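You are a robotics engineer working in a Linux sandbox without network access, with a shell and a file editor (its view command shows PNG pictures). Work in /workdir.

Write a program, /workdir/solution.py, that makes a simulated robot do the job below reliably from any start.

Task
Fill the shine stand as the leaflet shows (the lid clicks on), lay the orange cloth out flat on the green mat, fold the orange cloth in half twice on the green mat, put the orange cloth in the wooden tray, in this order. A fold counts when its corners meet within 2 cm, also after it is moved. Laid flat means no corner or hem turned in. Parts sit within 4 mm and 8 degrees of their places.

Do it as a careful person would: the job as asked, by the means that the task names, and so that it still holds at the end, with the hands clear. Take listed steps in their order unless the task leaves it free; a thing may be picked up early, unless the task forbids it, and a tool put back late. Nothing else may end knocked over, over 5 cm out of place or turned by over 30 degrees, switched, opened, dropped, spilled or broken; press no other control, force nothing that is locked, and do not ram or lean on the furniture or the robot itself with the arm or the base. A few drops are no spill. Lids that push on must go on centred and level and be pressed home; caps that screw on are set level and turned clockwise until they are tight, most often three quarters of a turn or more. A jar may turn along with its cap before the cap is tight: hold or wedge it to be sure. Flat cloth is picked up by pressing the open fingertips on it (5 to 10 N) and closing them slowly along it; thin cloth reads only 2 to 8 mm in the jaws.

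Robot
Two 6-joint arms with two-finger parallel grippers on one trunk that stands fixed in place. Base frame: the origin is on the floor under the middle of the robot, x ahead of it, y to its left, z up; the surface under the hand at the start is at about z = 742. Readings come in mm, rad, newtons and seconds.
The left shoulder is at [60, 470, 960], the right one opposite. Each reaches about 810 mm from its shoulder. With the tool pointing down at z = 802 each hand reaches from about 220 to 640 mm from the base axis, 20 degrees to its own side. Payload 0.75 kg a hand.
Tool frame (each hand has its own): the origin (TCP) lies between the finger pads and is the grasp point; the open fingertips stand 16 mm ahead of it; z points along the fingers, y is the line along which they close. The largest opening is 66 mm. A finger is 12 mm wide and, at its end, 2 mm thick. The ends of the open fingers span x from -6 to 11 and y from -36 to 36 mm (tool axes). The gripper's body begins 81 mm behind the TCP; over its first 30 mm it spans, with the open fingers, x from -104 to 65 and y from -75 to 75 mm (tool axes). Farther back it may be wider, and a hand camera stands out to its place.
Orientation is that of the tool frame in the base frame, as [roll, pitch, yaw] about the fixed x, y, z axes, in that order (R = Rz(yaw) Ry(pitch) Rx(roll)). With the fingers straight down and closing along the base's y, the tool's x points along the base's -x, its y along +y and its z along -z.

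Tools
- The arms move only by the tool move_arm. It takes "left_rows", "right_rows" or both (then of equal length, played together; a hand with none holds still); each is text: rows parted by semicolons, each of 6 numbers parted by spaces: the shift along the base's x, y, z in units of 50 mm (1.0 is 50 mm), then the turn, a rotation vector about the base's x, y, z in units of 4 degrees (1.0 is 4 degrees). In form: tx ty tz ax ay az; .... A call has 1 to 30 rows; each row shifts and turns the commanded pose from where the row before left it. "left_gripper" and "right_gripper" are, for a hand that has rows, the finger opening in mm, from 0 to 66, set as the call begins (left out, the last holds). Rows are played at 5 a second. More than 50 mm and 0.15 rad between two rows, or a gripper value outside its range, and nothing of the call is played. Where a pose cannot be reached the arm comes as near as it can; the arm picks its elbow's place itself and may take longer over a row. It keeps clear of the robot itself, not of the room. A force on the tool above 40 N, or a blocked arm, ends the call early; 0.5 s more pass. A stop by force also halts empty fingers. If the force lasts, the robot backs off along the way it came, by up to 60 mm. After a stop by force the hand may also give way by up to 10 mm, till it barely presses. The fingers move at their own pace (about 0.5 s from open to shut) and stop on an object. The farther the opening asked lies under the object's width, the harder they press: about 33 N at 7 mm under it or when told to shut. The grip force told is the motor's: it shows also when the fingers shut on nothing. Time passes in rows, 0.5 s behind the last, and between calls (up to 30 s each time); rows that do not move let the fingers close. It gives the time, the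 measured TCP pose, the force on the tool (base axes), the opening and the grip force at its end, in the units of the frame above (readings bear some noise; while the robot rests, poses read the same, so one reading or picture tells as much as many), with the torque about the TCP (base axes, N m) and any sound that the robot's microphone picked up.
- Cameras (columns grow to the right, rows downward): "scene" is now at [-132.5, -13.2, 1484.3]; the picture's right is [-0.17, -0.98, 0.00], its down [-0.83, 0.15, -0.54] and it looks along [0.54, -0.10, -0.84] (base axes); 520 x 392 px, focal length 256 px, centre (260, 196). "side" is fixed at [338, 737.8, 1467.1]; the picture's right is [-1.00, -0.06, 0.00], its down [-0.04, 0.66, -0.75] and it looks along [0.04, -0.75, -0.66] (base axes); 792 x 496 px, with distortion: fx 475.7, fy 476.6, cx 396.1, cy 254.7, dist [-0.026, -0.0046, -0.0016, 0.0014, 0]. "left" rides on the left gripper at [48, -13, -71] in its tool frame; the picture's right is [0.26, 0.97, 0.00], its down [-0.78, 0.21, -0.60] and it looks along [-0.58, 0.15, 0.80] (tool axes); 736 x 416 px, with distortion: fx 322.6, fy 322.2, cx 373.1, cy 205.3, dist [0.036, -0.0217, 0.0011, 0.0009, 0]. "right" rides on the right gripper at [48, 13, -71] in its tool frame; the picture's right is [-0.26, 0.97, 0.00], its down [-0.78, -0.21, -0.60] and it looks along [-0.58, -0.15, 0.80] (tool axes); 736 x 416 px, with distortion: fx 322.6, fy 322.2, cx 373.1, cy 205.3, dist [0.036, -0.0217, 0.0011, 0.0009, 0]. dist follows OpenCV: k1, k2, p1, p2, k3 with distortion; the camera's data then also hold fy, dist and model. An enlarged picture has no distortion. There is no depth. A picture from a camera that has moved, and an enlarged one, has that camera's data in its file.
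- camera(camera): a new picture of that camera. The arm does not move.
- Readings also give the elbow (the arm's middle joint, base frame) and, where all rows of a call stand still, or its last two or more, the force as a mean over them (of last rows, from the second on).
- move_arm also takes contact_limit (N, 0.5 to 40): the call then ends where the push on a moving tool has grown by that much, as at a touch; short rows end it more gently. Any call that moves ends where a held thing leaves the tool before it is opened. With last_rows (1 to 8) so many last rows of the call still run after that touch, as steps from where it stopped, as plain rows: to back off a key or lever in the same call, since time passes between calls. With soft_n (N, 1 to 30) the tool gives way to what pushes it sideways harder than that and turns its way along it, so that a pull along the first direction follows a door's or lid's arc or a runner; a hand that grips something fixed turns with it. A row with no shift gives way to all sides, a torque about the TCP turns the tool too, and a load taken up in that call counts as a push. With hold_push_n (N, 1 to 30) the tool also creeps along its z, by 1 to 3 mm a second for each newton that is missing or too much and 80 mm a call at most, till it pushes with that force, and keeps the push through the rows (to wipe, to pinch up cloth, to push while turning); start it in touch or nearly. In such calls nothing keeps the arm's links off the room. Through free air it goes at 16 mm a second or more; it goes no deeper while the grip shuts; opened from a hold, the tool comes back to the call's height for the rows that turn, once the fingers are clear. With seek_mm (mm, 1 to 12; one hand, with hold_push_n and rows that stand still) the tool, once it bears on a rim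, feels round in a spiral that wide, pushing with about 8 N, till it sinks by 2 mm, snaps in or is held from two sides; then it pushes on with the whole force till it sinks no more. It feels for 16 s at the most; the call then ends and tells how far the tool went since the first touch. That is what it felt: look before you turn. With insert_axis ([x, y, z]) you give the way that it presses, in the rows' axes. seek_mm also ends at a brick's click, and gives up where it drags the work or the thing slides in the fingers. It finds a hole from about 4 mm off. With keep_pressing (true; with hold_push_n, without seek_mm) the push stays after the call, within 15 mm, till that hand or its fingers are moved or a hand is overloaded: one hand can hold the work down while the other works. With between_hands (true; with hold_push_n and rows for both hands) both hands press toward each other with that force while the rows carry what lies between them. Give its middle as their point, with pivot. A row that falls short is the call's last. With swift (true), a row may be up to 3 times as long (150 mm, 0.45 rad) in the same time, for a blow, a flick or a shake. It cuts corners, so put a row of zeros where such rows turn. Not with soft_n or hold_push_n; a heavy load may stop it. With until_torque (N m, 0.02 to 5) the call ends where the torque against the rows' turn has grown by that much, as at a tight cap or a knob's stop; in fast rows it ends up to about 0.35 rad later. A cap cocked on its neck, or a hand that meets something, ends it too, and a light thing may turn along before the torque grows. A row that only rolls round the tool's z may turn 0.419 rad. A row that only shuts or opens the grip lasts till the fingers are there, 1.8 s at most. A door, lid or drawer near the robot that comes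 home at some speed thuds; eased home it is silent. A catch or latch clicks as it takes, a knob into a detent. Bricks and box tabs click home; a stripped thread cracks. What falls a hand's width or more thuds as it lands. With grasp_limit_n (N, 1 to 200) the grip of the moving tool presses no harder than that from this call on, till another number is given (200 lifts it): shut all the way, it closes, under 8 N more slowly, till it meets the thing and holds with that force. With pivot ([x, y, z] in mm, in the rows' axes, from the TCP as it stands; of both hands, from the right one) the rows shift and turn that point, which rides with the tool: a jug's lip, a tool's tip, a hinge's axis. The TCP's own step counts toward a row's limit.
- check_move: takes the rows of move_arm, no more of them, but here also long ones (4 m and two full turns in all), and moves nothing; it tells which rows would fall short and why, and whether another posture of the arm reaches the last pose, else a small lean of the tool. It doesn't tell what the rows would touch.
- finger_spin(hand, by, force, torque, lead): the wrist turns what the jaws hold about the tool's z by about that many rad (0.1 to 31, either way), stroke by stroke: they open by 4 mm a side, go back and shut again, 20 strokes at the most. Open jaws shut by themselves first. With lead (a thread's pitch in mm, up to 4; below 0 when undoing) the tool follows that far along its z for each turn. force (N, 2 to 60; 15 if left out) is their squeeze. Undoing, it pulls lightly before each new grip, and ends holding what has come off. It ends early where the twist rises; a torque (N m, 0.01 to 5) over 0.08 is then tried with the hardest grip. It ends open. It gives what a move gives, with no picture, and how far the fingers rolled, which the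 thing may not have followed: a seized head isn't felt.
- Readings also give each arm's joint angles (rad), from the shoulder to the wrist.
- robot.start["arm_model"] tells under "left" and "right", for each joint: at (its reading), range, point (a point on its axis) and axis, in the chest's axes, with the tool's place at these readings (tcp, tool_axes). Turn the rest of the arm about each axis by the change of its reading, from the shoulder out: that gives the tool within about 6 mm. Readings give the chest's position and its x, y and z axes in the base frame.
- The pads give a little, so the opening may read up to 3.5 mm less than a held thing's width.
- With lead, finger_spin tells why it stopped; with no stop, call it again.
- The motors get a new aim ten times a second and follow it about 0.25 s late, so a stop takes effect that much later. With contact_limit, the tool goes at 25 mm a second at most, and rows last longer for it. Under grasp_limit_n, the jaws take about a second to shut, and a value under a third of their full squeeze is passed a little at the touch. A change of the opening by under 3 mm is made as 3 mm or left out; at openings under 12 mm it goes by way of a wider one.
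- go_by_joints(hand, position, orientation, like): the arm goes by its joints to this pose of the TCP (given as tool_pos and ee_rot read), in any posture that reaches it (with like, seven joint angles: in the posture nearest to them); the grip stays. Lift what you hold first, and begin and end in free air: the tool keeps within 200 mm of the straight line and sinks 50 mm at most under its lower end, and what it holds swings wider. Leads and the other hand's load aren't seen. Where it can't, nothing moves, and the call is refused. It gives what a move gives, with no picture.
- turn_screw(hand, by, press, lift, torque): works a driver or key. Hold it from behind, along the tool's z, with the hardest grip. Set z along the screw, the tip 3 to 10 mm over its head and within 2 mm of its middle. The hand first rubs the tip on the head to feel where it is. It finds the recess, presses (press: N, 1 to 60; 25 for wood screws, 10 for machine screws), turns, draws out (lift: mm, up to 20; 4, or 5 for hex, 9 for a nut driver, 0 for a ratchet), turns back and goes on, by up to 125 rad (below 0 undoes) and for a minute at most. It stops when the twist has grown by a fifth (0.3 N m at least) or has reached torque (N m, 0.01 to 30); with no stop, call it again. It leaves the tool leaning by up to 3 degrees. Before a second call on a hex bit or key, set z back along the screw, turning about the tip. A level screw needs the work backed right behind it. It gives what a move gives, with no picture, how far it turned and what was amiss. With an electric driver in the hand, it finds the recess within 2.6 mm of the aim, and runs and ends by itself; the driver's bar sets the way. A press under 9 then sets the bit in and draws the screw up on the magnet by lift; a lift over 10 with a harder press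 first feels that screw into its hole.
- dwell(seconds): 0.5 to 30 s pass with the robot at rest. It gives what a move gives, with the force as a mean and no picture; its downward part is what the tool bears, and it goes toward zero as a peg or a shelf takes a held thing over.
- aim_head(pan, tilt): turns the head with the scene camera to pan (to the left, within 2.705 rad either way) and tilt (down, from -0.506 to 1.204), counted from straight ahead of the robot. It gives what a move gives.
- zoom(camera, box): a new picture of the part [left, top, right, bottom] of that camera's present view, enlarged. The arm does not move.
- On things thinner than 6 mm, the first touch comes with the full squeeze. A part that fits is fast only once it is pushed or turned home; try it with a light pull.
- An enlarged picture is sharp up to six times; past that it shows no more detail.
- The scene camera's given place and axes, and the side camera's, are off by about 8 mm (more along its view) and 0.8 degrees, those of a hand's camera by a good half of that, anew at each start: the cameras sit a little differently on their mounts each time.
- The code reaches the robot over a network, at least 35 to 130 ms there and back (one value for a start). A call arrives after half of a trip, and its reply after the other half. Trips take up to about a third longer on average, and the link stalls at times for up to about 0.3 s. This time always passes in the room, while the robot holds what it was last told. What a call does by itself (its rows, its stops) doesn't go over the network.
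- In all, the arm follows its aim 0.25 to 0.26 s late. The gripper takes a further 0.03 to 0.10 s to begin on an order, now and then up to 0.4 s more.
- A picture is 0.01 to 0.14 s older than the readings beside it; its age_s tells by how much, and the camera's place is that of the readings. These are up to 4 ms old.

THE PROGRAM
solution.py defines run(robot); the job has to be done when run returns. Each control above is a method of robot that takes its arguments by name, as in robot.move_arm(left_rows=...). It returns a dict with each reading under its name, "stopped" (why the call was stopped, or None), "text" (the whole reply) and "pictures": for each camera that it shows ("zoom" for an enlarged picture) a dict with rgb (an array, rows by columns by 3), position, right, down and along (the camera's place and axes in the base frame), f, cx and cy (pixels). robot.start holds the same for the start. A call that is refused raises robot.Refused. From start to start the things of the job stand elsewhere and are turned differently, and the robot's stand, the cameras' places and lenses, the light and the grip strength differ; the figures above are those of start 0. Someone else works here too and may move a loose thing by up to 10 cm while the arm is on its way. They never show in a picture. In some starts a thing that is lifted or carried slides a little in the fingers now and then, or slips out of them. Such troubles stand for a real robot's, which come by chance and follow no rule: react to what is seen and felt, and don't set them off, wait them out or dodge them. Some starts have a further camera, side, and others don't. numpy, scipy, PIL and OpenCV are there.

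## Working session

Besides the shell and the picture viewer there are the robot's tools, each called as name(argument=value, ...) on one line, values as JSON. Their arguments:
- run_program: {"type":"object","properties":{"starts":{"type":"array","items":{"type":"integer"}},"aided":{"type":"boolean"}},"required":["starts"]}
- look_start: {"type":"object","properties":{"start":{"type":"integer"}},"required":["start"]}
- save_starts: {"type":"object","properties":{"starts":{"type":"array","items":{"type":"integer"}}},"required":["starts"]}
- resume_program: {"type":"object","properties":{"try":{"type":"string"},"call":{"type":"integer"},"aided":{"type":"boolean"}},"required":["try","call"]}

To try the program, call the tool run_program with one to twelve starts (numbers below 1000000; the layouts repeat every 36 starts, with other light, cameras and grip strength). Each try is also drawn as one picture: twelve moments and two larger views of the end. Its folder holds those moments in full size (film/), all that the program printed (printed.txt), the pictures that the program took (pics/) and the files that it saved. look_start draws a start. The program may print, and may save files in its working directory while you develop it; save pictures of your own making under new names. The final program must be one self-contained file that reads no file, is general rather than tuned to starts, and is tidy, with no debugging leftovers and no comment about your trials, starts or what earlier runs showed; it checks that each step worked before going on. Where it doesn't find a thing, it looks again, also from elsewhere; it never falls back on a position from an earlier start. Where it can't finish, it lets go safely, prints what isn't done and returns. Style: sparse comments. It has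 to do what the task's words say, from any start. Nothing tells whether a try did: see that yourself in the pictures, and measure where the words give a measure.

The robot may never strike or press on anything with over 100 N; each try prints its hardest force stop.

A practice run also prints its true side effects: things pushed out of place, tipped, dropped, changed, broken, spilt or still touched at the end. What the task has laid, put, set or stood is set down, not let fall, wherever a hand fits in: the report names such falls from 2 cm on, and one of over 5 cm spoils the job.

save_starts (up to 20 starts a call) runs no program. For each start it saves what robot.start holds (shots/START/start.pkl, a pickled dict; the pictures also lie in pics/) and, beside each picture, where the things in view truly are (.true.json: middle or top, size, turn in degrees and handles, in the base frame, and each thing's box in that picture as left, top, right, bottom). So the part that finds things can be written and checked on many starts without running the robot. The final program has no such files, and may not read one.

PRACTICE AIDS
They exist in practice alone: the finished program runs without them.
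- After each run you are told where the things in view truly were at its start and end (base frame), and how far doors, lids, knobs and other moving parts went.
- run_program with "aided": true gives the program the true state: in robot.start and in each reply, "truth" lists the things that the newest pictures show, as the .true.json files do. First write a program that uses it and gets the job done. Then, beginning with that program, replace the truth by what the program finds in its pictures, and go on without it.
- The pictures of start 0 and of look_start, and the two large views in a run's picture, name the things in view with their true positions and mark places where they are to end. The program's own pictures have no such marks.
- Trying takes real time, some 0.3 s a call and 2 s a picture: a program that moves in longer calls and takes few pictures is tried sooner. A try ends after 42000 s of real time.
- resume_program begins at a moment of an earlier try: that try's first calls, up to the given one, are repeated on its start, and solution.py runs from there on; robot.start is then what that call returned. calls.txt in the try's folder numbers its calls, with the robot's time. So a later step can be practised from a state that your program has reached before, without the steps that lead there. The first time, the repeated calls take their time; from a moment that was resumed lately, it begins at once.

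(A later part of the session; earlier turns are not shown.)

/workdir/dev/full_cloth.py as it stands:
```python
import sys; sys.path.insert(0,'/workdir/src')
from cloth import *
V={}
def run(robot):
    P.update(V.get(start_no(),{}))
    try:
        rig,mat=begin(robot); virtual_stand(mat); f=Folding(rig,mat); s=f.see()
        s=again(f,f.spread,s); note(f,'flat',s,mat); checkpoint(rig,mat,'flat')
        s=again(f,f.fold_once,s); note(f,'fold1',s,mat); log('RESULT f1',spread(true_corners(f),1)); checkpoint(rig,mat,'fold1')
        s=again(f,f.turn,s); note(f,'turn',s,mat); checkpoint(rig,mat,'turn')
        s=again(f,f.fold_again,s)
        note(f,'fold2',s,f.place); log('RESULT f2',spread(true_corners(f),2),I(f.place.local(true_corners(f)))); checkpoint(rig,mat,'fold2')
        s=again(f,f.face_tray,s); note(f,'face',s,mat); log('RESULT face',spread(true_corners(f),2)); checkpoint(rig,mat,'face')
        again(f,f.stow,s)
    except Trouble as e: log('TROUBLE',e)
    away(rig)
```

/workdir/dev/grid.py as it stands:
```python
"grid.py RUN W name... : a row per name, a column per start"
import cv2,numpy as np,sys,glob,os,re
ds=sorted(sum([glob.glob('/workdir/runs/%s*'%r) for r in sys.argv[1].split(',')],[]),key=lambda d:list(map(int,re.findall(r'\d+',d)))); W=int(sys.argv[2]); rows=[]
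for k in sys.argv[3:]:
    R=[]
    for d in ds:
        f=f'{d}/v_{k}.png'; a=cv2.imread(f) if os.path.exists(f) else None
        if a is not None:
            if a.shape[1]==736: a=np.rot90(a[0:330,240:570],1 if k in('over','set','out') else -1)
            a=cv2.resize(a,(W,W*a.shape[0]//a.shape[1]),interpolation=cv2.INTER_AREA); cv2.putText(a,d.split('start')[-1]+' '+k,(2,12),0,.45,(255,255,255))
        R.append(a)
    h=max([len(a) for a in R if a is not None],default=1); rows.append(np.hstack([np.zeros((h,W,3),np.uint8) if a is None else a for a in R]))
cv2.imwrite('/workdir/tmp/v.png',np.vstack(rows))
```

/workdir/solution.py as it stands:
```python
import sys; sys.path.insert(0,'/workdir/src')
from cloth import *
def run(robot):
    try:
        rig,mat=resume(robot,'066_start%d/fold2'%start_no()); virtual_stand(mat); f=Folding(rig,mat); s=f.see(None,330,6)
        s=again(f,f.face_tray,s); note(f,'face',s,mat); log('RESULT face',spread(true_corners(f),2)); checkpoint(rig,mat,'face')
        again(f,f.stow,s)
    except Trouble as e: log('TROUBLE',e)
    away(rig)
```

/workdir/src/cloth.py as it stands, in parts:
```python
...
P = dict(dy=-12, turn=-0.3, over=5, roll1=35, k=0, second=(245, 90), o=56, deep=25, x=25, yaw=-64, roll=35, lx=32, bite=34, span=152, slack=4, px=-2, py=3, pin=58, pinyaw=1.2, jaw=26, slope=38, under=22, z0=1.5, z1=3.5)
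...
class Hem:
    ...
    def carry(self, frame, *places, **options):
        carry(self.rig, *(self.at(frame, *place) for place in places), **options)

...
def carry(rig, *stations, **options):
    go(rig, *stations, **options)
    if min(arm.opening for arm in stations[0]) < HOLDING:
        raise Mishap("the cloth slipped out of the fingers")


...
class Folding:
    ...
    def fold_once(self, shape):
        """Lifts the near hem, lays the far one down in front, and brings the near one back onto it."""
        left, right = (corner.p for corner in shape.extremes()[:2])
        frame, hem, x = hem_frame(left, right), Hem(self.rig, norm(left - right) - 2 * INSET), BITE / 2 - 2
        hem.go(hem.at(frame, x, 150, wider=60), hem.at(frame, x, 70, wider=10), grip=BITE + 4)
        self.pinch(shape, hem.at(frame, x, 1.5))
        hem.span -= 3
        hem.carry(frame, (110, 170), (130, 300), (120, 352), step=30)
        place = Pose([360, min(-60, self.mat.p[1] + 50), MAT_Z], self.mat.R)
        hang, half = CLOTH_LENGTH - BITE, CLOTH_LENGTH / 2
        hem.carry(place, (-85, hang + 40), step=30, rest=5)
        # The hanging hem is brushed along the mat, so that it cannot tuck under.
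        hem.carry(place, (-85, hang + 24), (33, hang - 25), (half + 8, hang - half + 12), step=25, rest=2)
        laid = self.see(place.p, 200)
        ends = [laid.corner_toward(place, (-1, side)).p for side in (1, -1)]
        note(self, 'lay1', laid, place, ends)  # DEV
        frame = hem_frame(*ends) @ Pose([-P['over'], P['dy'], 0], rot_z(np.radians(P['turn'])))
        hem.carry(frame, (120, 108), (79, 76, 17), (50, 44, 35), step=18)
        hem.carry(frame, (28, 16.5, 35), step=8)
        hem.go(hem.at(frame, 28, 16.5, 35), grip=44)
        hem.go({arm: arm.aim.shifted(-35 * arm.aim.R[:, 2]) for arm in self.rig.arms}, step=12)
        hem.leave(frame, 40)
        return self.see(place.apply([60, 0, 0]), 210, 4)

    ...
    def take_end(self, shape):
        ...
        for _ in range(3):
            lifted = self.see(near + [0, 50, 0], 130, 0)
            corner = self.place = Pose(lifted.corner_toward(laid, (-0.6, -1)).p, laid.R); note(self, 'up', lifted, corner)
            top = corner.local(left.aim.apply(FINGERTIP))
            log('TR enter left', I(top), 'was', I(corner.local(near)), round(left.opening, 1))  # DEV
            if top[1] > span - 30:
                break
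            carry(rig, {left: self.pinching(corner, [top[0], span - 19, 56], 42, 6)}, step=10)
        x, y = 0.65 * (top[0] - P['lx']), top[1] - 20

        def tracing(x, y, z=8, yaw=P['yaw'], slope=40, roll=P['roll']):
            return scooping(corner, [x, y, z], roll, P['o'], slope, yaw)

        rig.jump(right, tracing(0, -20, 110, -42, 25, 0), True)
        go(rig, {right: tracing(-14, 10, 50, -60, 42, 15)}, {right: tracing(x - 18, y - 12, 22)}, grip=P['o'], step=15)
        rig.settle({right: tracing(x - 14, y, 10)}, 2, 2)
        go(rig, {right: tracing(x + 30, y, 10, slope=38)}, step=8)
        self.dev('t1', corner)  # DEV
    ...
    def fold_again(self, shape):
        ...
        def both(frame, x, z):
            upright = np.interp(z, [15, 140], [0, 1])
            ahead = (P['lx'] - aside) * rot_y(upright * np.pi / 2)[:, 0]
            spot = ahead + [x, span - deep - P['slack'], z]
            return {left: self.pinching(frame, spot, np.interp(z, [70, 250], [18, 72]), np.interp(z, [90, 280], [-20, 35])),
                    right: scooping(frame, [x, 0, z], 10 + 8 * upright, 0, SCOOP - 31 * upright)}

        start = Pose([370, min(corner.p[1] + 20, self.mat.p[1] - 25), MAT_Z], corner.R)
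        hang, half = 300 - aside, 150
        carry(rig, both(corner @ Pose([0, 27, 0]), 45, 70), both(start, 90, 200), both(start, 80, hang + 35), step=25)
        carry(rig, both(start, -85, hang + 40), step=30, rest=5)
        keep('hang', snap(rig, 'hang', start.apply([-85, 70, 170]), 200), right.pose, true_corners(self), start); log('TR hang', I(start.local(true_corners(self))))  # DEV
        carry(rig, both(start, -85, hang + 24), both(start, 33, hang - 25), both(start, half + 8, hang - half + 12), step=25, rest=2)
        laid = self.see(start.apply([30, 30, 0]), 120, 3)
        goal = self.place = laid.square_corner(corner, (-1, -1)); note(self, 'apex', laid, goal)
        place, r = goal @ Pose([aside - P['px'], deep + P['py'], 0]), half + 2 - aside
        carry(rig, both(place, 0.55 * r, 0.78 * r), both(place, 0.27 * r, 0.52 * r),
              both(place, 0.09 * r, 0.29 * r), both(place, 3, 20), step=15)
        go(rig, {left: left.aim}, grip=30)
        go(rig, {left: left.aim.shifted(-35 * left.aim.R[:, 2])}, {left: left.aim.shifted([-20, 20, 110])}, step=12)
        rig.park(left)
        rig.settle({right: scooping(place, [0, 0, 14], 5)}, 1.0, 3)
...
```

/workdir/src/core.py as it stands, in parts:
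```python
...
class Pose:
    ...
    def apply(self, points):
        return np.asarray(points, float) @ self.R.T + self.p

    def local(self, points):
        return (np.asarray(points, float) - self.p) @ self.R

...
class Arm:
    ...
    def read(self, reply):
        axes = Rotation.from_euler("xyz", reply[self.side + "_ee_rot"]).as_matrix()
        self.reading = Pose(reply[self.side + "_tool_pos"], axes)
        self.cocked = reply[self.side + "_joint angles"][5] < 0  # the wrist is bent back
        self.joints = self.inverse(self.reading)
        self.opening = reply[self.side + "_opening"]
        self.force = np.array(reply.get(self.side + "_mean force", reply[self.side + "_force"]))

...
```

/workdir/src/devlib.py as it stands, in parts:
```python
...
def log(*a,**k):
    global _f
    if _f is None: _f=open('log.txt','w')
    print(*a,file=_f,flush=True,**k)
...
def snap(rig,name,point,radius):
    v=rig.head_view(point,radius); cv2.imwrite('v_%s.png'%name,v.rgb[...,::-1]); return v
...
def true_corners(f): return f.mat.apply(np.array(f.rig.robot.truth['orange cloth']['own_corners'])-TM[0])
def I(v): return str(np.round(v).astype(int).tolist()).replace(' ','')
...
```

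View /workdir/tmp/v.png

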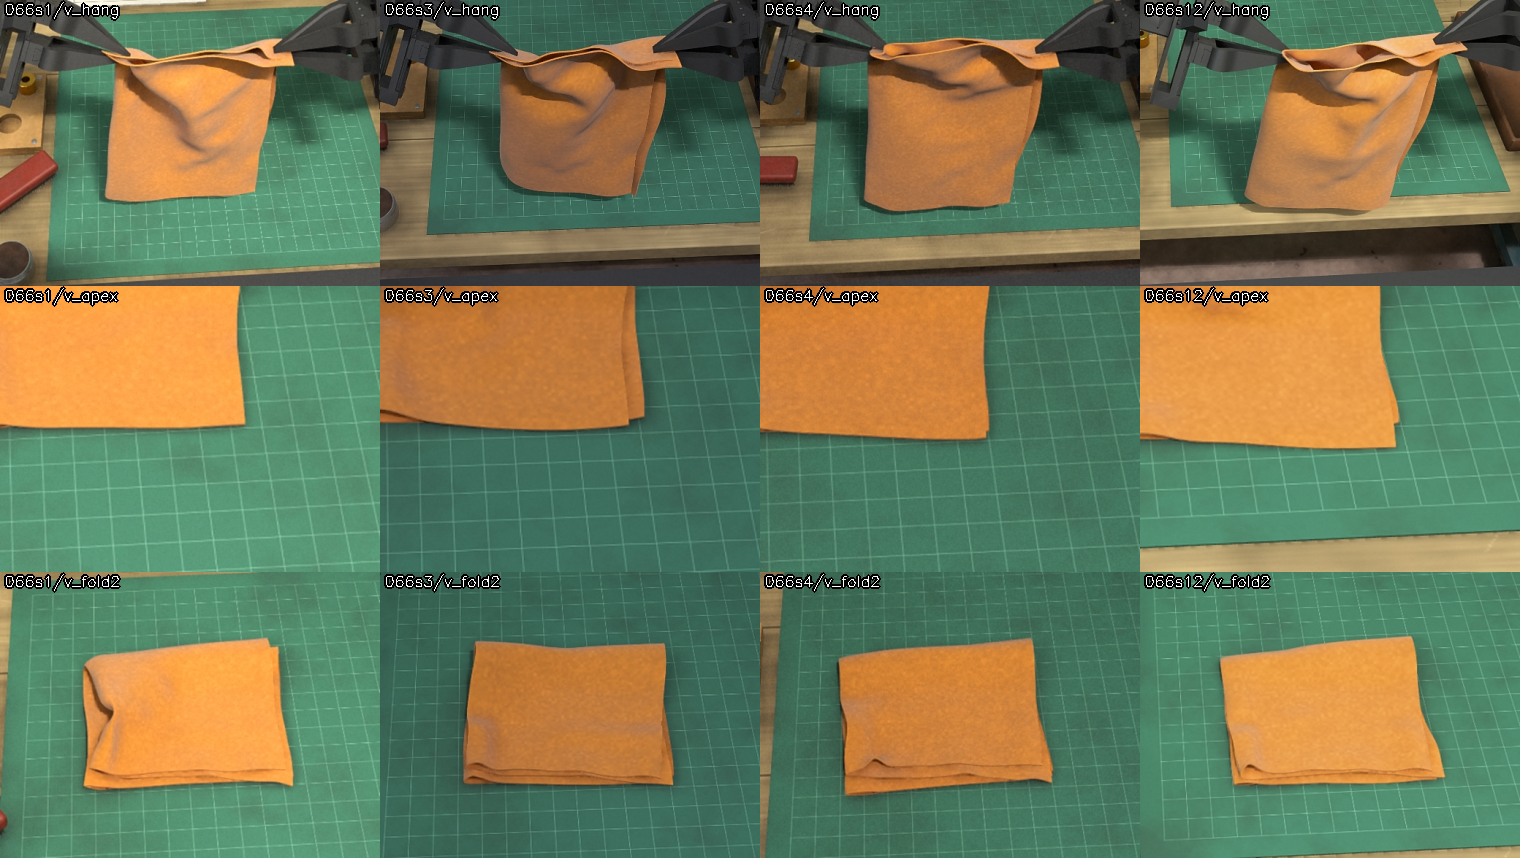

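```bash
cd /workdir && python3 - <<'E'
s=open('src/cloth.py').read()
s=s.replace("place = Pose([360, min(-60","place = Pose([max(360, self.mat.p[0] - 150), min(-60")
s=s.replace("        x, y = 0.65 * (top[0] - P['lx']), top[1] - 20\n","        x, y, span = 0.65 * (top[0] - P['lx']), top[1] - 20, np.clip(top[1] + 23, span - 5, span + 8)\n")
old="""        carry(rig, both(start, -85, hang + 24), both(start, 33, hang - 25), both(start, half + 8, hang - half + 12), step=25, rest=2)
"""
new="""        for name, stops, step in P.get('lays', ()):  # DEV
            out = []  # DEV
            for x, z in ((-85, 24),) + stops:  # DEV
                carry(rig, both(start, x, hang + z), step=step, rest=2)  # DEV
                snap(rig, 'l%s%d' % (name, len(out)), start.apply([x - 60, 60, 60]), 170); c = start.local(true_corners(self)); out.append(I(c[2] - c[1]) + '@%d' % c[1, 0])  # DEV
            log('TR lay', name, *out)  # DEV
            carry(rig, both(start, 60, hang + 35), both(start, -85, hang + 40), step=30, rest=5)  # DEV
"""+old
assert old in s
s=s.replace(old,new)
s=s.replace("pin=58","pin=64")
open('src/cloth.py','w').write(s)
s=open('dev/full_cloth.py').read()
s=s.replace("V={}","V={}\nP['lays']=[('A',((-26,0),(33,-25),(158,-138)),25),('B',((-20,-25),(60,-120),(200,-150)),25),('C',((33,-8),(100,-60),(180,-138)),12),('D',((-50,-25),(70,-138)),25)]")
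open('solution.py','w').write(s)
E
python3 dev/dry.py "my=[-150]"
```

```text
MAT 445 -150
line  193  stand 19
line  207  stand 19
line  208  stand 19
line  209  stand 19
line  210  stand 19
line  213  stand 19
MAT 545 -150
```

run_program(starts=[1,2,3,4,8,12,15,16], aided=true)

```text
start 1: the program ran to its end; ended at 254 s after 163 calls; force stops 0; side effects: none; picture: runs/069_start1/film.png
truly, at the start (base frame, mm): small wax tin middle [241.0, 160.0, 754.0], turned 138.0 degrees; white lotion bottle middle [260.0, 334.0, 775.0], turned 57.0 degrees; red shine brush middle [347.0, 161.0, 756.0], turned 128.0 degrees; dauber middle [355.0, 330.0, 797.0], turned -90.0 degrees; blue tin lid middle [252.0, 263.0, 745.0], turned 96.0 degrees; orange cloth middle [457.0, -59.0, 753.0], its own corners [[545.0, 43.0, 744.0], [607.0, -102.0, 743.0], [417.0, -199.0, 743.0], [280.0, 29.0, 743.0]], 52% lying open; green mat top [445.0, -100.0, 742.0], turned -90.0 degrees; wooden tray top [415.0, -450.0, 745.0], turned -90.0 degrees; cork filler middle [410.0, 450.0, 762.0], turned 0.0 degrees; steel shank middle [305.0, 450.0, 762.0], turned 0.0 degrees; dark heel lift middle [410.0, 541.0, 763.0], turned -90.0 degrees; steel toe plate middle [516.0, 538.0, 761.0], turned -90.0 degrees; pale heel lift middle [305.0, 541.0, 763.0], turned -90.0 degrees; pale heel lift middle [410.0, 636.0, 763.0], turned -90.0 degrees; ribbed top piece middle [515.0, 636.0, 763.0], turned -90.0 degrees; dark heel lift middle [305.0, 636.0, 763.0], turned -90.0 degrees
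truly, at the end (base frame, mm): small wax tin middle [241.0, 160.0, 754.0], turned 138.0 degrees; white lotion bottle middle [260.0, 334.0, 775.0], turned 57.0 degrees; red shine brush middle [347.0, 161.0, 756.0], turned 128.0 degrees; dauber middle [355.0, 330.0, 797.0], turned -90.0 degrees; blue tin lid middle [252.0, 263.0, 745.0], turned 96.0 degrees; orange cloth middle [415.0, -440.0, 751.0], its own corners [[342.0, -353.0, 748.0], [340.0, -358.0, 747.0], [338.0, -365.0, 746.0], [342.0, -370.0, 751.0]], 26% lying open; green mat top [445.0, -100.0, 742.0], turned -90.0 degrees; wooden tray top [415.0, -450.0, 745.0], turned -90.0 degrees; steel shank middle [305.0, 450.0, 762.0], turned 0.0 degrees; pale heel lift middle [305.0, 541.0, 763.0], turned -90.0 degrees; cork filler middle [410.0, 450.0, 762.0], turned 0.0 degrees; dark heel lift middle [410.0, 541.0, 763.0], turned -90.0 degrees; wooden tray middle [415.0, -450.0, 753.0], turned -90.0 degrees; dark heel lift middle [305.0, 636.0, 763.0], turned -90.0 degrees; pale heel lift middle [410.0, 636.0, 763.0], turned -90.0 degrees; steel toe plate middle [516.0, 538.0, 761.0], turned -90.0 degrees

start 2: the program ran to its end; ended at 263 s after 174 calls; force stops 0; side effects: none; picture: runs/069_start2/film.png
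truly, at the start (base frame, mm): small wax tin middle [346.0, 220.0, 754.0], turned -91.0 degrees; white lotion bottle middle [277.0, 337.0, 775.0], turned 16.0 degrees; red shine brush middle [412.0, 205.0, 755.0], turned -93.0 degrees; dauber middle [405.0, 330.0, 797.0], turned -90.0 degrees; blue tin lid middle [487.0, 374.0, 745.0], turned 3.0 degrees; orange cloth middle [465.0, -57.0, 753.0], its own corners [[538.0, 55.0, 744.0], [622.0, -76.0, 743.0], [438.0, -206.0, 743.0], [276.0, 5.0, 743.0]], 52% lying open; green mat top [495.0, -100.0, 742.0], turned -90.0 degrees; wooden tray top [465.0, -450.0, 745.0], turned -90.0 degrees; steel shank middle [355.0, 450.0, 762.0], turned 0.0 degrees; cork filler middle [460.0, 450.0, 762.0], turned 0.0 degrees
truly, at the end (base frame, mm): small wax tin middle [346.0, 220.0, 754.0], turned -91.0 degrees; white lotion bottle middle [277.0, 337.0, 775.0], turned 16.0 degrees; red shine brush middle [412.0, 205.0, 755.0], turned -93.0 degrees; dauber middle [405.0, 330.0, 797.0], turned -90.0 degrees; blue tin lid middle [487.0, 374.0, 745.0], turned 3.0 degrees; orange cloth middle [456.0, -331.0, 755.0], its own corners [[357.0, -183.0, 752.0], [375.0, -182.0, 743.0], [463.0, -298.0, 747.0], [431.0, -496.0, 746.0]], 45% lying open; green mat top [495.0, -100.0, 742.0], turned -90.0 degrees; wooden tray top [465.0, -450.0, 745.0], turned -90.0 degrees; steel shank middle [355.0, 450.0, 762.0], turned 0.0 degrees; pale heel lift middle [355.0, 541.0, 763.0], turned -90.0 degrees; dark heel lift middle [355.0, 636.0, 763.0], turned -90.0 degrees; cork filler middle [460.0, 450.0, 762.0], turned 0.0 degrees; dark heel lift middle [460.0, 541.0, 763.0], turned -90.0 degrees; wooden tray middle [465.0, -450.0, 753.0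], turned -90.0 degrees; pale heel lift middle [460.0, 636.0, 763.0], turned -90.0 degrees; steel toe plate middle [566.0, 538.0, 761.0], turned -90.0 degrees

start 3: the program ran to its end; ended at 130 s after 80 calls; force stops 0; side effects: sh cloth is still touched; picture: runs/069_start3/film.png
truly, at the start (base frame, mm): small wax tin middle [305.0, 183.0, 754.0], turned 148.0 degrees; white lotion bottle middle [502.0, 366.0, 775.0], turned 154.0 degrees; red shine brush middle [406.0, 233.0, 755.0], turned -81.0 degrees; dauber middle [405.0, 330.0, 797.0], turned -90.0 degrees; blue tin lid middle [332.0, 305.0, 745.0], turned -2.0 degrees; orange cloth middle [461.0, -102.0, 753.0], its own corners [[550.0, -2.0, 744.0], [613.0, -147.0, 743.0], [410.0, -242.0, 743.0], [287.0, -8.0, 743.0]], 52% lying open; green mat top [495.0, -100.0, 742.0], turned -90.0 degrees; wooden tray top [465.0, -450.0, 745.0], turned -90.0 degrees; steel shank middle [355.0, 450.0, 762.0], turned 0.0 degrees; cork filler middle [460.0, 450.0, 762.0], turned 0.0 degrees; pale heel lift middle [355.0, 541.0, 763.0], turned -90.0 degrees; dark heel lift middle [460.0, 541.0, 763.0], turned -90.0 degrees
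truly, at the end (base frame, mm): small wax tin middle [305.0, 183.0, 754.0], turned 148.0 degrees; white lotion bottle middle [502.0, 366.0, 775.0], turned 154.0 degrees; red shine brush middle [406.0, 233.0, 755.0], turned -81.0 degrees; dauber middle [405.0, 330.0, 797.0], turned -90.0 degrees; blue tin lid middle [332.0, 305.0, 745.0], turned -2.0 degrees; orange cloth middle [491.0, -8.0, 750.0], its own corners [[331.0, -16.0, 743.0], [584.0, -131.0, 743.0], [589.0, -138.0, 743.0], [346.0, -27.0, 743.0]], 46% lying open; green mat top [495.0, -100.0, 742.0], turned -90.0 degrees; wooden tray top [465.0, -450.0, 745.0], turned -90.0 degrees; cork filler middle [460.0, 450.0, 762.0], turned 0.0 degrees; steel shank middle [355.0, 450.0, 762.0], turned 0.0 degrees; leaflet middle [829.0, 100.0, 873.0], turned -90.0 degrees; wooden tray middle [465.0, -450.0, 753.0], turned -90.0 degrees

start 4: the program ran to its end; ended at 277 s after 175 calls; force stops 0; side effects: none; picture: runs/069_start4/film.png
truly, at the start (base frame, mm): small wax tin middle [480.0, 358.0, 754.0], turned 55.0 degrees; white lotion bottle middle [297.0, 305.0, 775.0], turned -129.0 degrees; red shine brush middle [370.0, 193.0, 755.0], turned 87.0 degrees; dauber middle [405.0, 330.0, 797.0], turned -90.0 degrees; blue tin lid middle [298.0, 380.0, 745.0], turned 7.0 degrees; orange cloth middle [519.0, -73.0, 753.0], its own corners [[587.0, 42.0, 745.0], [676.0, -89.0, 743.0], [500.0, -219.0, 743.0], [331.0, -14.0, 743.0]], 52% lying open; green mat top [495.0, -100.0, 742.0], turned -90.0 degrees; wooden tray top [465.0, -450.0, 745.0], turned -90.0 degrees; cork filler middle [460.0, 450.0, 762.0], turned 0.0 degrees; steel shank middle [355.0, 450.0, 762.0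], turned 0.0 degrees; dark heel lift middle [460.0, 541.0, 763.0], turned -90.0 degrees; pale heel lift middle [355.0, 541.0, 763.0], turned -90.0 degrees; steel toe plate middle [566.0, 538.0, 761.0], turned -90.0 degrees
truly, at the end (base frame, mm): small wax tin middle [480.0, 358.0, 754.0], turned 55.0 degrees; white lotion bottle middle [297.0, 305.0, 775.0], turned -129.0 degrees; red shine brush middle [370.0, 193.0, 755.0], turned 87.0 degrees; dauber middle [405.0, 330.0, 797.0], turned -90.0 degrees; blue tin lid middle [298.0, 380.0, 745.0], turned 7.0 degrees; orange cloth middle [463.0, -441.0, 751.0], its own corners [[385.0, -364.0, 748.0], [382.0, -368.0, 748.0], [384.0, -352.0, 747.0], [392.0, -377.0, 751.0]], 27% lying open; green mat top [495.0, -100.0, 742.0], turned -90.0 degrees; wooden tray top [465.0, -450.0, 745.0], turned -90.0 degrees; steel shank middle [355.0, 450.0, 762.0], turned 0.0 degrees; pale heel lift middle [355.0, 541.0, 763.0], turned -90.0 degrees; dark heel lift middle [355.0, 636.0, 763.0], turned -90.0 degrees; cork filler middle [460.0, 450.0, 762.0], turned 0.0 degrees; dark heel lift middle [460.0, 541.0, 763.0], turned -90.0 degrees; wooden tray middle [465.0, -450.0, 753.0], turned -90.0 degrees; pale heel lift middle [460.0, 636.0, 763.0], turned -90.0 degrees; steel toe plate middle [566.0, 538.0, 761.0], turned -90.0 degrees

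start 8: the program ran to its end; ended at 269 s after 166 calls; force stops 0; side effects: none; picture: runs/069_start8/film.png
truly, at the start (base frame, mm): small wax tin middle [295.0, 96.0, 754.0], turned 152.0 degrees; white lotion bottle middle [288.0, 283.0, 775.0], turned -95.0 degrees; red shine brush middle [386.0, 135.0, 755.0], turned 112.0 degrees; dauber middle [405.0, 230.0, 797.0], turned -90.0 degrees; blue tin lid middle [295.0, 210.0, 745.0], turned -87.0 degrees; orange cloth middle [543.0, -167.0, 753.0], its own corners [[643.0, -81.0, 744.0], [688.0, -232.0, 743.0], [471.0, -297.0, 743.0], [381.0, -54.0, 743.0]], 52% lying open; green mat top [495.0, -200.0, 742.0], turned -90.0 degrees; wooden tray top [465.0, -550.0, 745.0], turned -90.0 degrees; steel shank middle [355.0, 350.0, 762.0], turned 0.0 degrees; cork filler middle [460.0, 350.0, 762.0], turned 0.0 degrees; pale heel lift middle [355.0, 441.0, 763.0], turned -90.0 degrees
truly, at the end (base frame, mm): small wax tin middle [295.0, 96.0, 754.0], turned 152.0 degrees; white lotion bottle middle [288.0, 283.0, 775.0], turned -95.0 degrees; red shine brush middle [386.0, 135.0, 755.0], turned 112.0 degrees; dauber middle [405.0, 230.0, 797.0], turned -90.0 degrees; blue tin lid middle [295.0, 210.0, 745.0], turned -87.0 degrees; orange cloth middle [458.0, -538.0, 750.0], its own corners [[365.0, -468.0, 749.0], [374.0, -467.0, 747.0], [373.0, -470.0, 746.0], [377.0, -475.0, 751.0]], 26% lying open; green mat top [495.0, -200.0, 742.0], turned -90.0 degrees; wooden tray top [465.0, -550.0, 745.0], turned -90.0 degrees; pale heel lift middle [355.0, 441.0, 763.0], turned -90.0 degrees; dark heel lift middle [355.0, 536.0, 763.0], turned -90.0 degrees; steel shank middle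 [355.0, 350.0, 762.0], turned 0.0 degrees; dark heel lift middle [460.0, 441.0, 763.0], turned -90.0 degrees; pale heel lift middle [460.0, 536.0, 763.0], turned -90.0 degrees; cork filler middle [460.0, 350.0, 762.0], turned 0.0 degrees; wooden tray middle [465.0, -550.0, 753.0], turned -90.0 degrees; steel toe plate middle [566.0, 438.0, 761.0], turned -90.0 degrees

start 12: the program ran to its end; ended at 276 s after 172 calls; force stops 0; side effects: none; picture: runs/069_start12/film.png
truly, at the start (base frame, mm): small wax tin middle [349.0, 92.0, 754.0], turned -71.0 degrees; white lotion bottle middle [372.0, 274.0, 775.0], turned 178.0 degrees; red shine brush middle [445.0, 120.0, 755.0], turned -109.0 degrees; dauber middle [455.0, 230.0, 797.0], turned -90.0 degrees; blue tin lid middle [451.0, 293.0, 745.0], turned 69.0 degrees; orange cloth middle [505.0, -187.0, 753.0], its own corners [[593.0, -87.0, 744.0], [657.0, -232.0, 743.0], [455.0, -328.0, 743.0], [330.0, -96.0, 743.0]], 52% lying open; green mat top [545.0, -200.0, 742.0], turned -90.0 degrees; wooden tray top [515.0, -550.0, 745.0], turned -90.0 degrees; wooden tray middle [515.0, -550.0, 753.0], turned -90.0 degrees; steel shank middle [405.0, 350.0, 762.0], turned 0.0 degrees
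truly, at the end (base frame, mm): small wax tin middle [349.0, 92.0, 754.0], turned -71.0 degrees; white lotion bottle middle [372.0, 274.0, 775.0], turned 178.0 degrees; red shine brush middle [445.0, 120.0, 755.0], turned -109.0 degrees; dauber middle [455.0, 230.0, 797.0], turned -90.0 degrees; blue tin lid middle [451.0, 293.0, 745.0], turned 69.0 degrees; orange cloth middle [514.0, -541.0, 751.0], its own corners [[433.0, -457.0, 749.0], [432.0, -463.0, 748.0], [434.0, -465.0, 746.0], [449.0, -465.0, 751.0]], 26% lying open; green mat top [545.0, -200.0, 742.0], turned -90.0 degrees; wooden tray top [515.0, -550.0, 745.0], turned -90.0 degrees; pale heel lift middle [405.0, 441.0, 763.0], turned -90.0 degrees; dark heel lift middle [405.0, 536.0, 763.0], turned -90.0 degrees; steel shank middle [405.0, 350.0, 762.0], turned 0.0 degrees; dark heel lift middle [510.0, 441.0, 763.0], turned -90.0 degrees; pale heel lift middle [510.0, 536.0, 763.0], turned -90.0 degrees; wooden tray middle [515.0, -550.0, 753.0], turned -90.0 degrees; cork filler middle [510.0, 350.0, 762.0], turned 0.0 degrees; steel toe plate middle [616.0, 438.0, 761.0], turned -90.0 degrees

start 15: the program ran to its end; ended at 265 s after 174 calls; force stops 0; side effects: none; picture: runs/069_start15/film.png
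truly, at the start (base frame, mm): small wax tin middle [305.0, 127.0, 754.0], turned -74.0 degrees; white lotion bottle middle [270.0, 372.0, 775.0], turned -58.0 degrees; red shine brush middle [381.0, 187.0, 755.0], turned 92.0 degrees; dauber middle [405.0, 280.0, 797.0], turned -90.0 degrees; blue tin lid middle [257.0, 281.0, 745.0], turned 35.0 degrees; orange cloth middle [462.0, -176.0, 753.0], its own corners [[552.0, -78.0, 743.0], [613.0, -224.0, 743.0], [409.0, -318.0, 743.0], [289.0, -78.0, 743.0]], 53% lying open; green mat top [495.0, -150.0, 742.0], turned -90.0 degrees; wooden tray top [465.0, -500.0, 745.0], turned -90.0 degrees; steel shank middle [355.0, 400.0, 762.0], turned 0.0 degrees; cork filler middle [460.0, 400.0, 762.0], turned 0.0 degrees; pale heel lift middle [355.0, 491.0, 763.0], turned -90.0 degrees; dark heel lift middle [460.0, 491.0, 763.0], turned -90.0 degrees; steel toe plate middle [566.0, 488.0, 761.0], turned -90.0 degrees
truly, at the end (base frame, mm): small wax tin middle [305.0, 127.0, 754.0], turned -74.0 degrees; white lotion bottle middle [270.0, 372.0, 775.0], turned -58.0 degrees; red shine brush middle [381.0, 187.0, 755.0], turned 92.0 degrees; dauber middle [405.0, 280.0, 797.0], turned -90.0 degrees; blue tin lid middle [257.0, 281.0, 745.0], turned 35.0 degrees; orange cloth middle [464.0, -491.0, 749.0], its own corners [[387.0, -409.0, 749.0], [390.0, -404.0, 748.0], [388.0, -408.0, 746.0], [401.0, -415.0, 751.0]], 27% lying open; green mat top [495.0, -150.0, 742.0], turned -90.0 degrees; wooden tray top [465.0, -500.0, 745.0], turned -90.0 degrees; pale heel lift middle [355.0, 491.0, 763.0], turned -90.0 degrees; steel shank middle [355.0, 400.0, 762.0], turned 0.0 degrees; dark heel lift middle [355.0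, 586.0, 763.0], turned -90.0 degrees; dark heel lift middle [460.0, 491.0, 763.0], turned -90.0 degrees; cork filler middle [460.0, 400.0, 762.0], turned 0.0 degrees; wooden tray middle [465.0, -500.0, 753.0], turned -90.0 degrees; pale heel lift middle [460.0, 586.0, 763.0], turned -90.0 degrees; steel toe plate middle [566.0, 488.0, 761.0], turned -90.0 degrees

start 16: the program ran to its end; ended at 268 s after 170 calls; force stops 0; side effects: none; picture: runs/069_start16/film.png
truly, at the start (base frame, mm): small wax tin middle [370.0, 123.0, 754.0], turned -35.0 degrees; white lotion bottle middle [333.0, 210.0, 775.0], turned 98.0 degrees; red shine brush middle [458.0, 164.0, 755.0], turned -83.0 degrees; dauber middle [455.0, 280.0, 797.0], turned -90.0 degrees; blue tin lid middle [340.0, 331.0, 745.0], turned -174.0 degrees; orange cloth middle [585.0, -178.0, 753.0], its own corners [[694.0, -101.0, 744.0], [722.0, -257.0, 743.0], [508.0, -303.0, 743.0], [433.0, -51.0, 743.0]], 52% lying open; green mat top [545.0, -150.0, 742.0], turned -90.0 degrees; wooden tray top [515.0, -500.0, 745.0], turned -90.0 degrees; steel shank middle [405.0, 400.0, 762.0], turned 0.0 degrees; cork filler middle [510.0, 400.0, 762.0], turned 0.0 degrees
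truly, at the end (base frame, mm): small wax tin middle [370.0, 123.0, 754.0], turned -35.0 degrees; white lotion bottle middle [333.0, 210.0, 775.0], turned 98.0 degrees; red shine brush middle [458.0, 164.0, 755.0], turned -83.0 degrees; dauber middle [455.0, 280.0, 797.0], turned -90.0 degrees; blue tin lid middle [340.0, 331.0, 745.0], turned -174.0 degrees; orange cloth middle [510.0, -488.0, 750.0], its own corners [[419.0, -426.0, 746.0], [434.0, -411.0, 748.0], [423.0, -407.0, 748.0], [427.0, -436.0, 753.0]], 28% lying open; green mat top [545.0, -150.0, 742.0], turned -90.0 degrees; wooden tray top [515.0, -500.0, 745.0], turned -90.0 degrees; pale heel lift middle [405.0, 491.0, 763.0], turned -90.0 degrees; steel shank middle [405.0, 400.0, 762.0], turned 0.0 degrees; dark heel lift middle [405.0, 586.0, 763.0], turned -90.0 degrees; dark heel lift middle [510.0, 491.0, 763.0], turned -90.0 degrees; cork filler middle [510.0, 400.0, 762.0], turned 0.0 degrees; pale heel lift middle [510.0, 586.0, 763.0], turned -90.0 degrees; wooden tray middle [515.0, -500.0, 753.0], turned -90.0 degrees; steel toe plate middle [616.0, 488.0, 761.0], turned -90.0 degrees
```

```bash
cd /workdir && for d in runs/069_*; do echo $d; grep -hE "TR (lay|held|s2)|RESULT|TROUBLE|STOP|TEXT" $d/log.txt | cut -c1-150; done; python3 dev/grid.py 069 245 fold1 t2 held fold2 h3 tray
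```

```text
runs/069_start1
TEXT close 19 gap 999 body 3 stand 120
TEXT close 20 gap 999 body 3 stand 139
RESULT f1 xy 12 3d 12 [[3, -10, 2], [0, -12, 1]]
TR held [26,23] [[22,-6,21],[15,-1,14]] 2.5
TR lay A [2,1,-8]@-58 [3,2,-8]@-7 [0,-7,3]@16 [3,-9,4]@19
TR lay B [1,0,-8]@-60 [3,-4,1]@-14 [4,-6,0]@-10 [3,-5,0]@39
TR lay C [2,1,-9]@-67 [1,1,-6]@44 [4,-5,-1]@49 [4,-5,-1]@54
TR lay D [2,1,-9]@-66 [4,-3,0]@-49 [4,-4,-1]@-45
RESULT f2 xy 15 3d 15 [[0,5,2],[3,3,1],[14,-2,1],[12,9,6]]
RESULT face xy 15 3d 15
TEXT close 146 gap 1 body 159 stand 111
TEXT close 149 gap 2 body 159 stand 111
TR s2 [[-87,157,2],[-88,154,1],[-94,143,1],[-82,146,5]] tip [0,30,11] lag [-1,4,1] F [1,2,3] [0.0, 3.2]
TEXT close 152 gap 4 body 159 stand 118
RESULT stow xy 17 3d 17 [[-73,97,6],[-75,92,5],[-77,85,4],[-73,80,9]]
runs/069_start12
RESULT f1 xy 11 3d 11 [[8, -6, 2], [-3, -7, 0]]
TR held [21,15] [[22,-1,16],[16,1,3]] 2.4
TR lay A [1,9,-5]@-66 [1,9,-5]@-29 [12,1,3]@11 [12,-3,0]@14
TR lay B [1,7,-6]@-67 [3,5,-1]@-30 [3,0,-2]@-25 [2,1,-1]@37
TR lay C [1,6,-6]@-66 [0,7,-3]@37 [2,3,-2]@43 [2,3,-2]@54
TR lay D [1,6,-6]@-67 [5,3,2]@-50 [7,-1,-2]@-47
RESULT f2 xy 16 3d 16 [[2,-4,4],[7,-1,3],[12,0,1],[6,11,6]]
RESULT face xy 17 3d 17
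TEXT close 155 gap 3 body 173 stand 51
TEXT close 158 gap 4 body 173 stand 51
TR s2 [[-92,155,4],[-91,149,3],[-90,144,1],[-77,149,6]] tip [1,30,12] lag [1,4,2] F [0,1,3] [0.0, 3.0]
RESULT stow xy 18 3d 18 [[-82,93,7],[-83,87,6],[-81,85,4],[-66,85,9]]
runs/069_start15
RESULT f1 xy 11 3d 11 [[-3, -7, 0], [-2, -10, 0]]
TR held [25,24] [[22,-4,23],[20,4,7]] 2.3
TR lay A [2,1,-3]@-72 [1,4,-2]@-31 [5,0,2]@11 [7,-5,-1]@17
TR lay B [1,3,-3]@-65 [7,-3,0]@-4 [10,-6,-2]@-9 [8,-5,-2]@38
TR lay C [1,2,-3]@-71 [2,2,-3]@37 [9,-5,-2]@45 [8,-5,-2]@48
TR lay D [2,2,-3]@-72 [8,-1,1]@-42 [12,-6,-2]@-46
RESULT f2 xy 25 3d 26 [[1,1,2],[7,4,1],[19,-2,1],[4,19,6]]
RESULT face xy 26 3d 26
TEXT close 157 gap 2 body 199 stand 57
TEXT close 160 gap 2 body 199 stand 57
TR s2 [[-90,159,3],[-89,155,1],[-95,143,1],[-73,154,6]] tip [2,28,11] lag [1,2,1] F [0,1,4] [0.0, 3.6]
TEXT close 163 gap 5 body 199 stand 62
RESULT stow xy 16 3d 16 [[-78,91,7],[-75,96,6],[-77,92,4],[-64,85,9]]
runs/069_start16
TEXT close 12 gap 999 body 197 stand 11
TEXT close 13 gap 999 body 197 stand 11
TEXT close 14 gap 999 body 197 stand 11
TEXT close 38 gap 999 body 184 stand 10
TEXT close 39 gap 999 body 184 stand 13
TEXT close 40 gap 999 body 190 stand 13
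RESULT f1 xy 20 3d 20 [[3, -11, 8], [-19, -1, 0]]
TEXT close 45 gap 59 body 181 stand 11
TEXT close 46 gap 59 body 181 stand 10
TEXT close 47 gap 59 body 181 stand 10
TEXT close 48 gap 59 body 181 stand 10
TEXT close 50 gap 59 body 181 stand 4
TEXT close 51 gap 59 body 181 stand 4
TEXT close 69 gap 6 body 17 stand 74
TEXT close 71 gap 7 body 46 stand 76
TR held [27,22] [[23,-7,20],[15,0,2]] 2.6
TR lay A [-8,-9,-4]@-68 [-7,-9,-3]@-29 [0,-13,-2]@4 [-1,-11,5]@16
TR lay B [-7,-9,-5]@-70 [1,-12,-2]@-21 [0,-11,4]@-18 [-1,-11,4]@44
TR lay C [-5,-8,-4]@-77 [-5,-9,-4]@36 [5,-11,0]@51 [4,-11,3]@52
TR lay D [-5,-9,-5]@-72 [2,-13,-1]@-49 [0,-11,4]@-48
RESULT f2 xy 17 3d 20 [[4,-1,3],[4,10,3],[5,-2,2],[11,14,12]]
RESULT face xy 17 3d 19
TEXT close 153 gap 2 body 191 stand 72
TEXT close 156 gap 2 body 191 stand 72
TR s2 [[-88,150,3],[-78,148,3],[-90,148,2],[-77,141,10]] tip [1,29,12] lag [0,3,3] F [1,1,4] [0.0, 6.2]
TEXT close 159 gap 7 body 194 stand 87
RESULT stow xy 29 3d 30 [[-96,74,4],[-81,89,6],[-92,93,6],[-88,64,11]]
runs/069_start2
RESULT f1 xy 14 3d 14 [[1, -12, 2], [4, -13, 2]]
TR held [16,38] [[12,-4,36],[-8,0,-7]] 1.9
TR lay A [33,128,-35]@-67 [6,142,-12]@-32 [22,110,0]@-1 [26,104,2]@6
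TR lay B [3,138,-28]@-64 [-44,139,3]@-10 [-16,140,14]@-24 [-35,151,8]@26
TR lay C [-6,157,-34]@-64 [-68,157,3]@38 [-61,159,12]@44 [-55,162,12]@43
TR lay D [-2,161,-35]@-70 [9,160,19]@-59 [29,156,18]@-63
RESULT f2 xy 191 3d 191 [[-3,-8,2],[8,-3,1],[-34,166,14],[141,90,1]]
RESULT face xy 185 3d 186
TEXT close 157 gap 2 body 186 stand 103
TEXT close 160 gap 3 body 186 stand 103
TR s2 [[-130,180,2],[-126,168,1],[48,191,14],[-35,32,1]] tip [0,24,10] lag [0,-2,0] F [-5,-2,2] [0.0, 1.9]
RESULT stow xy 322 3d 322 [[-108,267,10],[-90,268,1],[-2,152,5],[-34,-46,4]]
runs/069_start3
RESULT f1 xy 8 3d 8 [[0, -7, 2], [-2, -6, 1]]
TEXT close 68 gap 999 body 175 stand 0
TEXT close 70 gap 999 body 7 stand 0
TEXT close 71 gap 54 body 7 stand 0
TEXT close 72 gap 38 body 14 stand 0
TEXT close 74 gap 43 body 9 stand 1
TROUBLE fold_again the cloth slipped out of the fingers
TROUBLE the cloth slipped out of the fingers
runs/069_start4
RESULT f1 xy 14 3d 14 [[4, -11, 2], [4, -13, 1]]
TR held [26,21] [[23,-5,18],[14,0,13]] 2.4
TR lay A [1,11,-7]@-60 [1,11,-7]@-14 [9,2,0]@22 [9,-4,-1]@21
TR lay B [2,8,-9]@-72 [-1,4,-1]@-25 [-2,2,-2]@-20 [-2,1,-2]@51
TR lay C [6,7,-10]@-78 [1,7,-4]@32 [0,2,-1]@47 [0,1,-2]@51
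TR lay D [7,8,-9]@-75 [1,5,-2]@-48 [-1,2,-1]@-41
RESULT f2 xy 12 3d 12 [[1,1,3],[10,-1,3],[11,-1,1],[11,7,6]]
RESULT face xy 13 3d 14
TEXT close 158 gap 3 body 194 stand 94
TEXT close 161 gap 2 body 194 stand 94
TR s2 [[-89,154,2],[-91,145,3],[-91,144,1],[-83,143,6]] tip [0,30,11] lag [0,4,1] F [0,3,3] [0.0, 8.0]
TEXT close 164 gap 5 body 194 stand 107
RESULT stow xy 26 3d 27 [[-80,86,6],[-83,82,6],[-81,98,5],[-73,73,9]]
runs/069_start8
RESULT f1 xy 11 3d 11 [[4, -7, 2], [-2, -11, 0]]
TR held [18,29] [[17,-1,30],[13,1,20]] 2.4
TR lay A [3,0,-4]@-66 [2,-1,-4]@-39 [6,-8,0]@11 [6,-8,2]@13
TR lay B [0,-2,-3]@-77 [9,-6,0]@-39 [9,-7,0]@-37 [8,-8,1]@34
TR lay C [0,-3,-4]@-75 [0,-5,-3]@35 [6,-6,0]@33 [6,-5,0]@44
TR lay D [0,-3,-4]@-72 [8,-5,0]@-60 [8,-5,-1]@-59
RESULT f2 xy 15 3d 15 [[-1,-1,2],[5,5,1],[14,-1,1],[7,11,5]]
RESULT face xy 15 3d 15
TEXT close 149 gap 3 body 176 stand 37
TEXT close 152 gap 4 body 176 stand 37
TR s2 [[-91,157,2],[-86,151,1],[-93,141,1],[-79,147,5]] tip [1,26,9] lag [1,0,0] F [2,2,4] [0.0, 3.9]
RESULT stow xy 14 3d 14 [[-100,82,7],[-91,83,5],[-92,80,4],[-88,75,9]]
```

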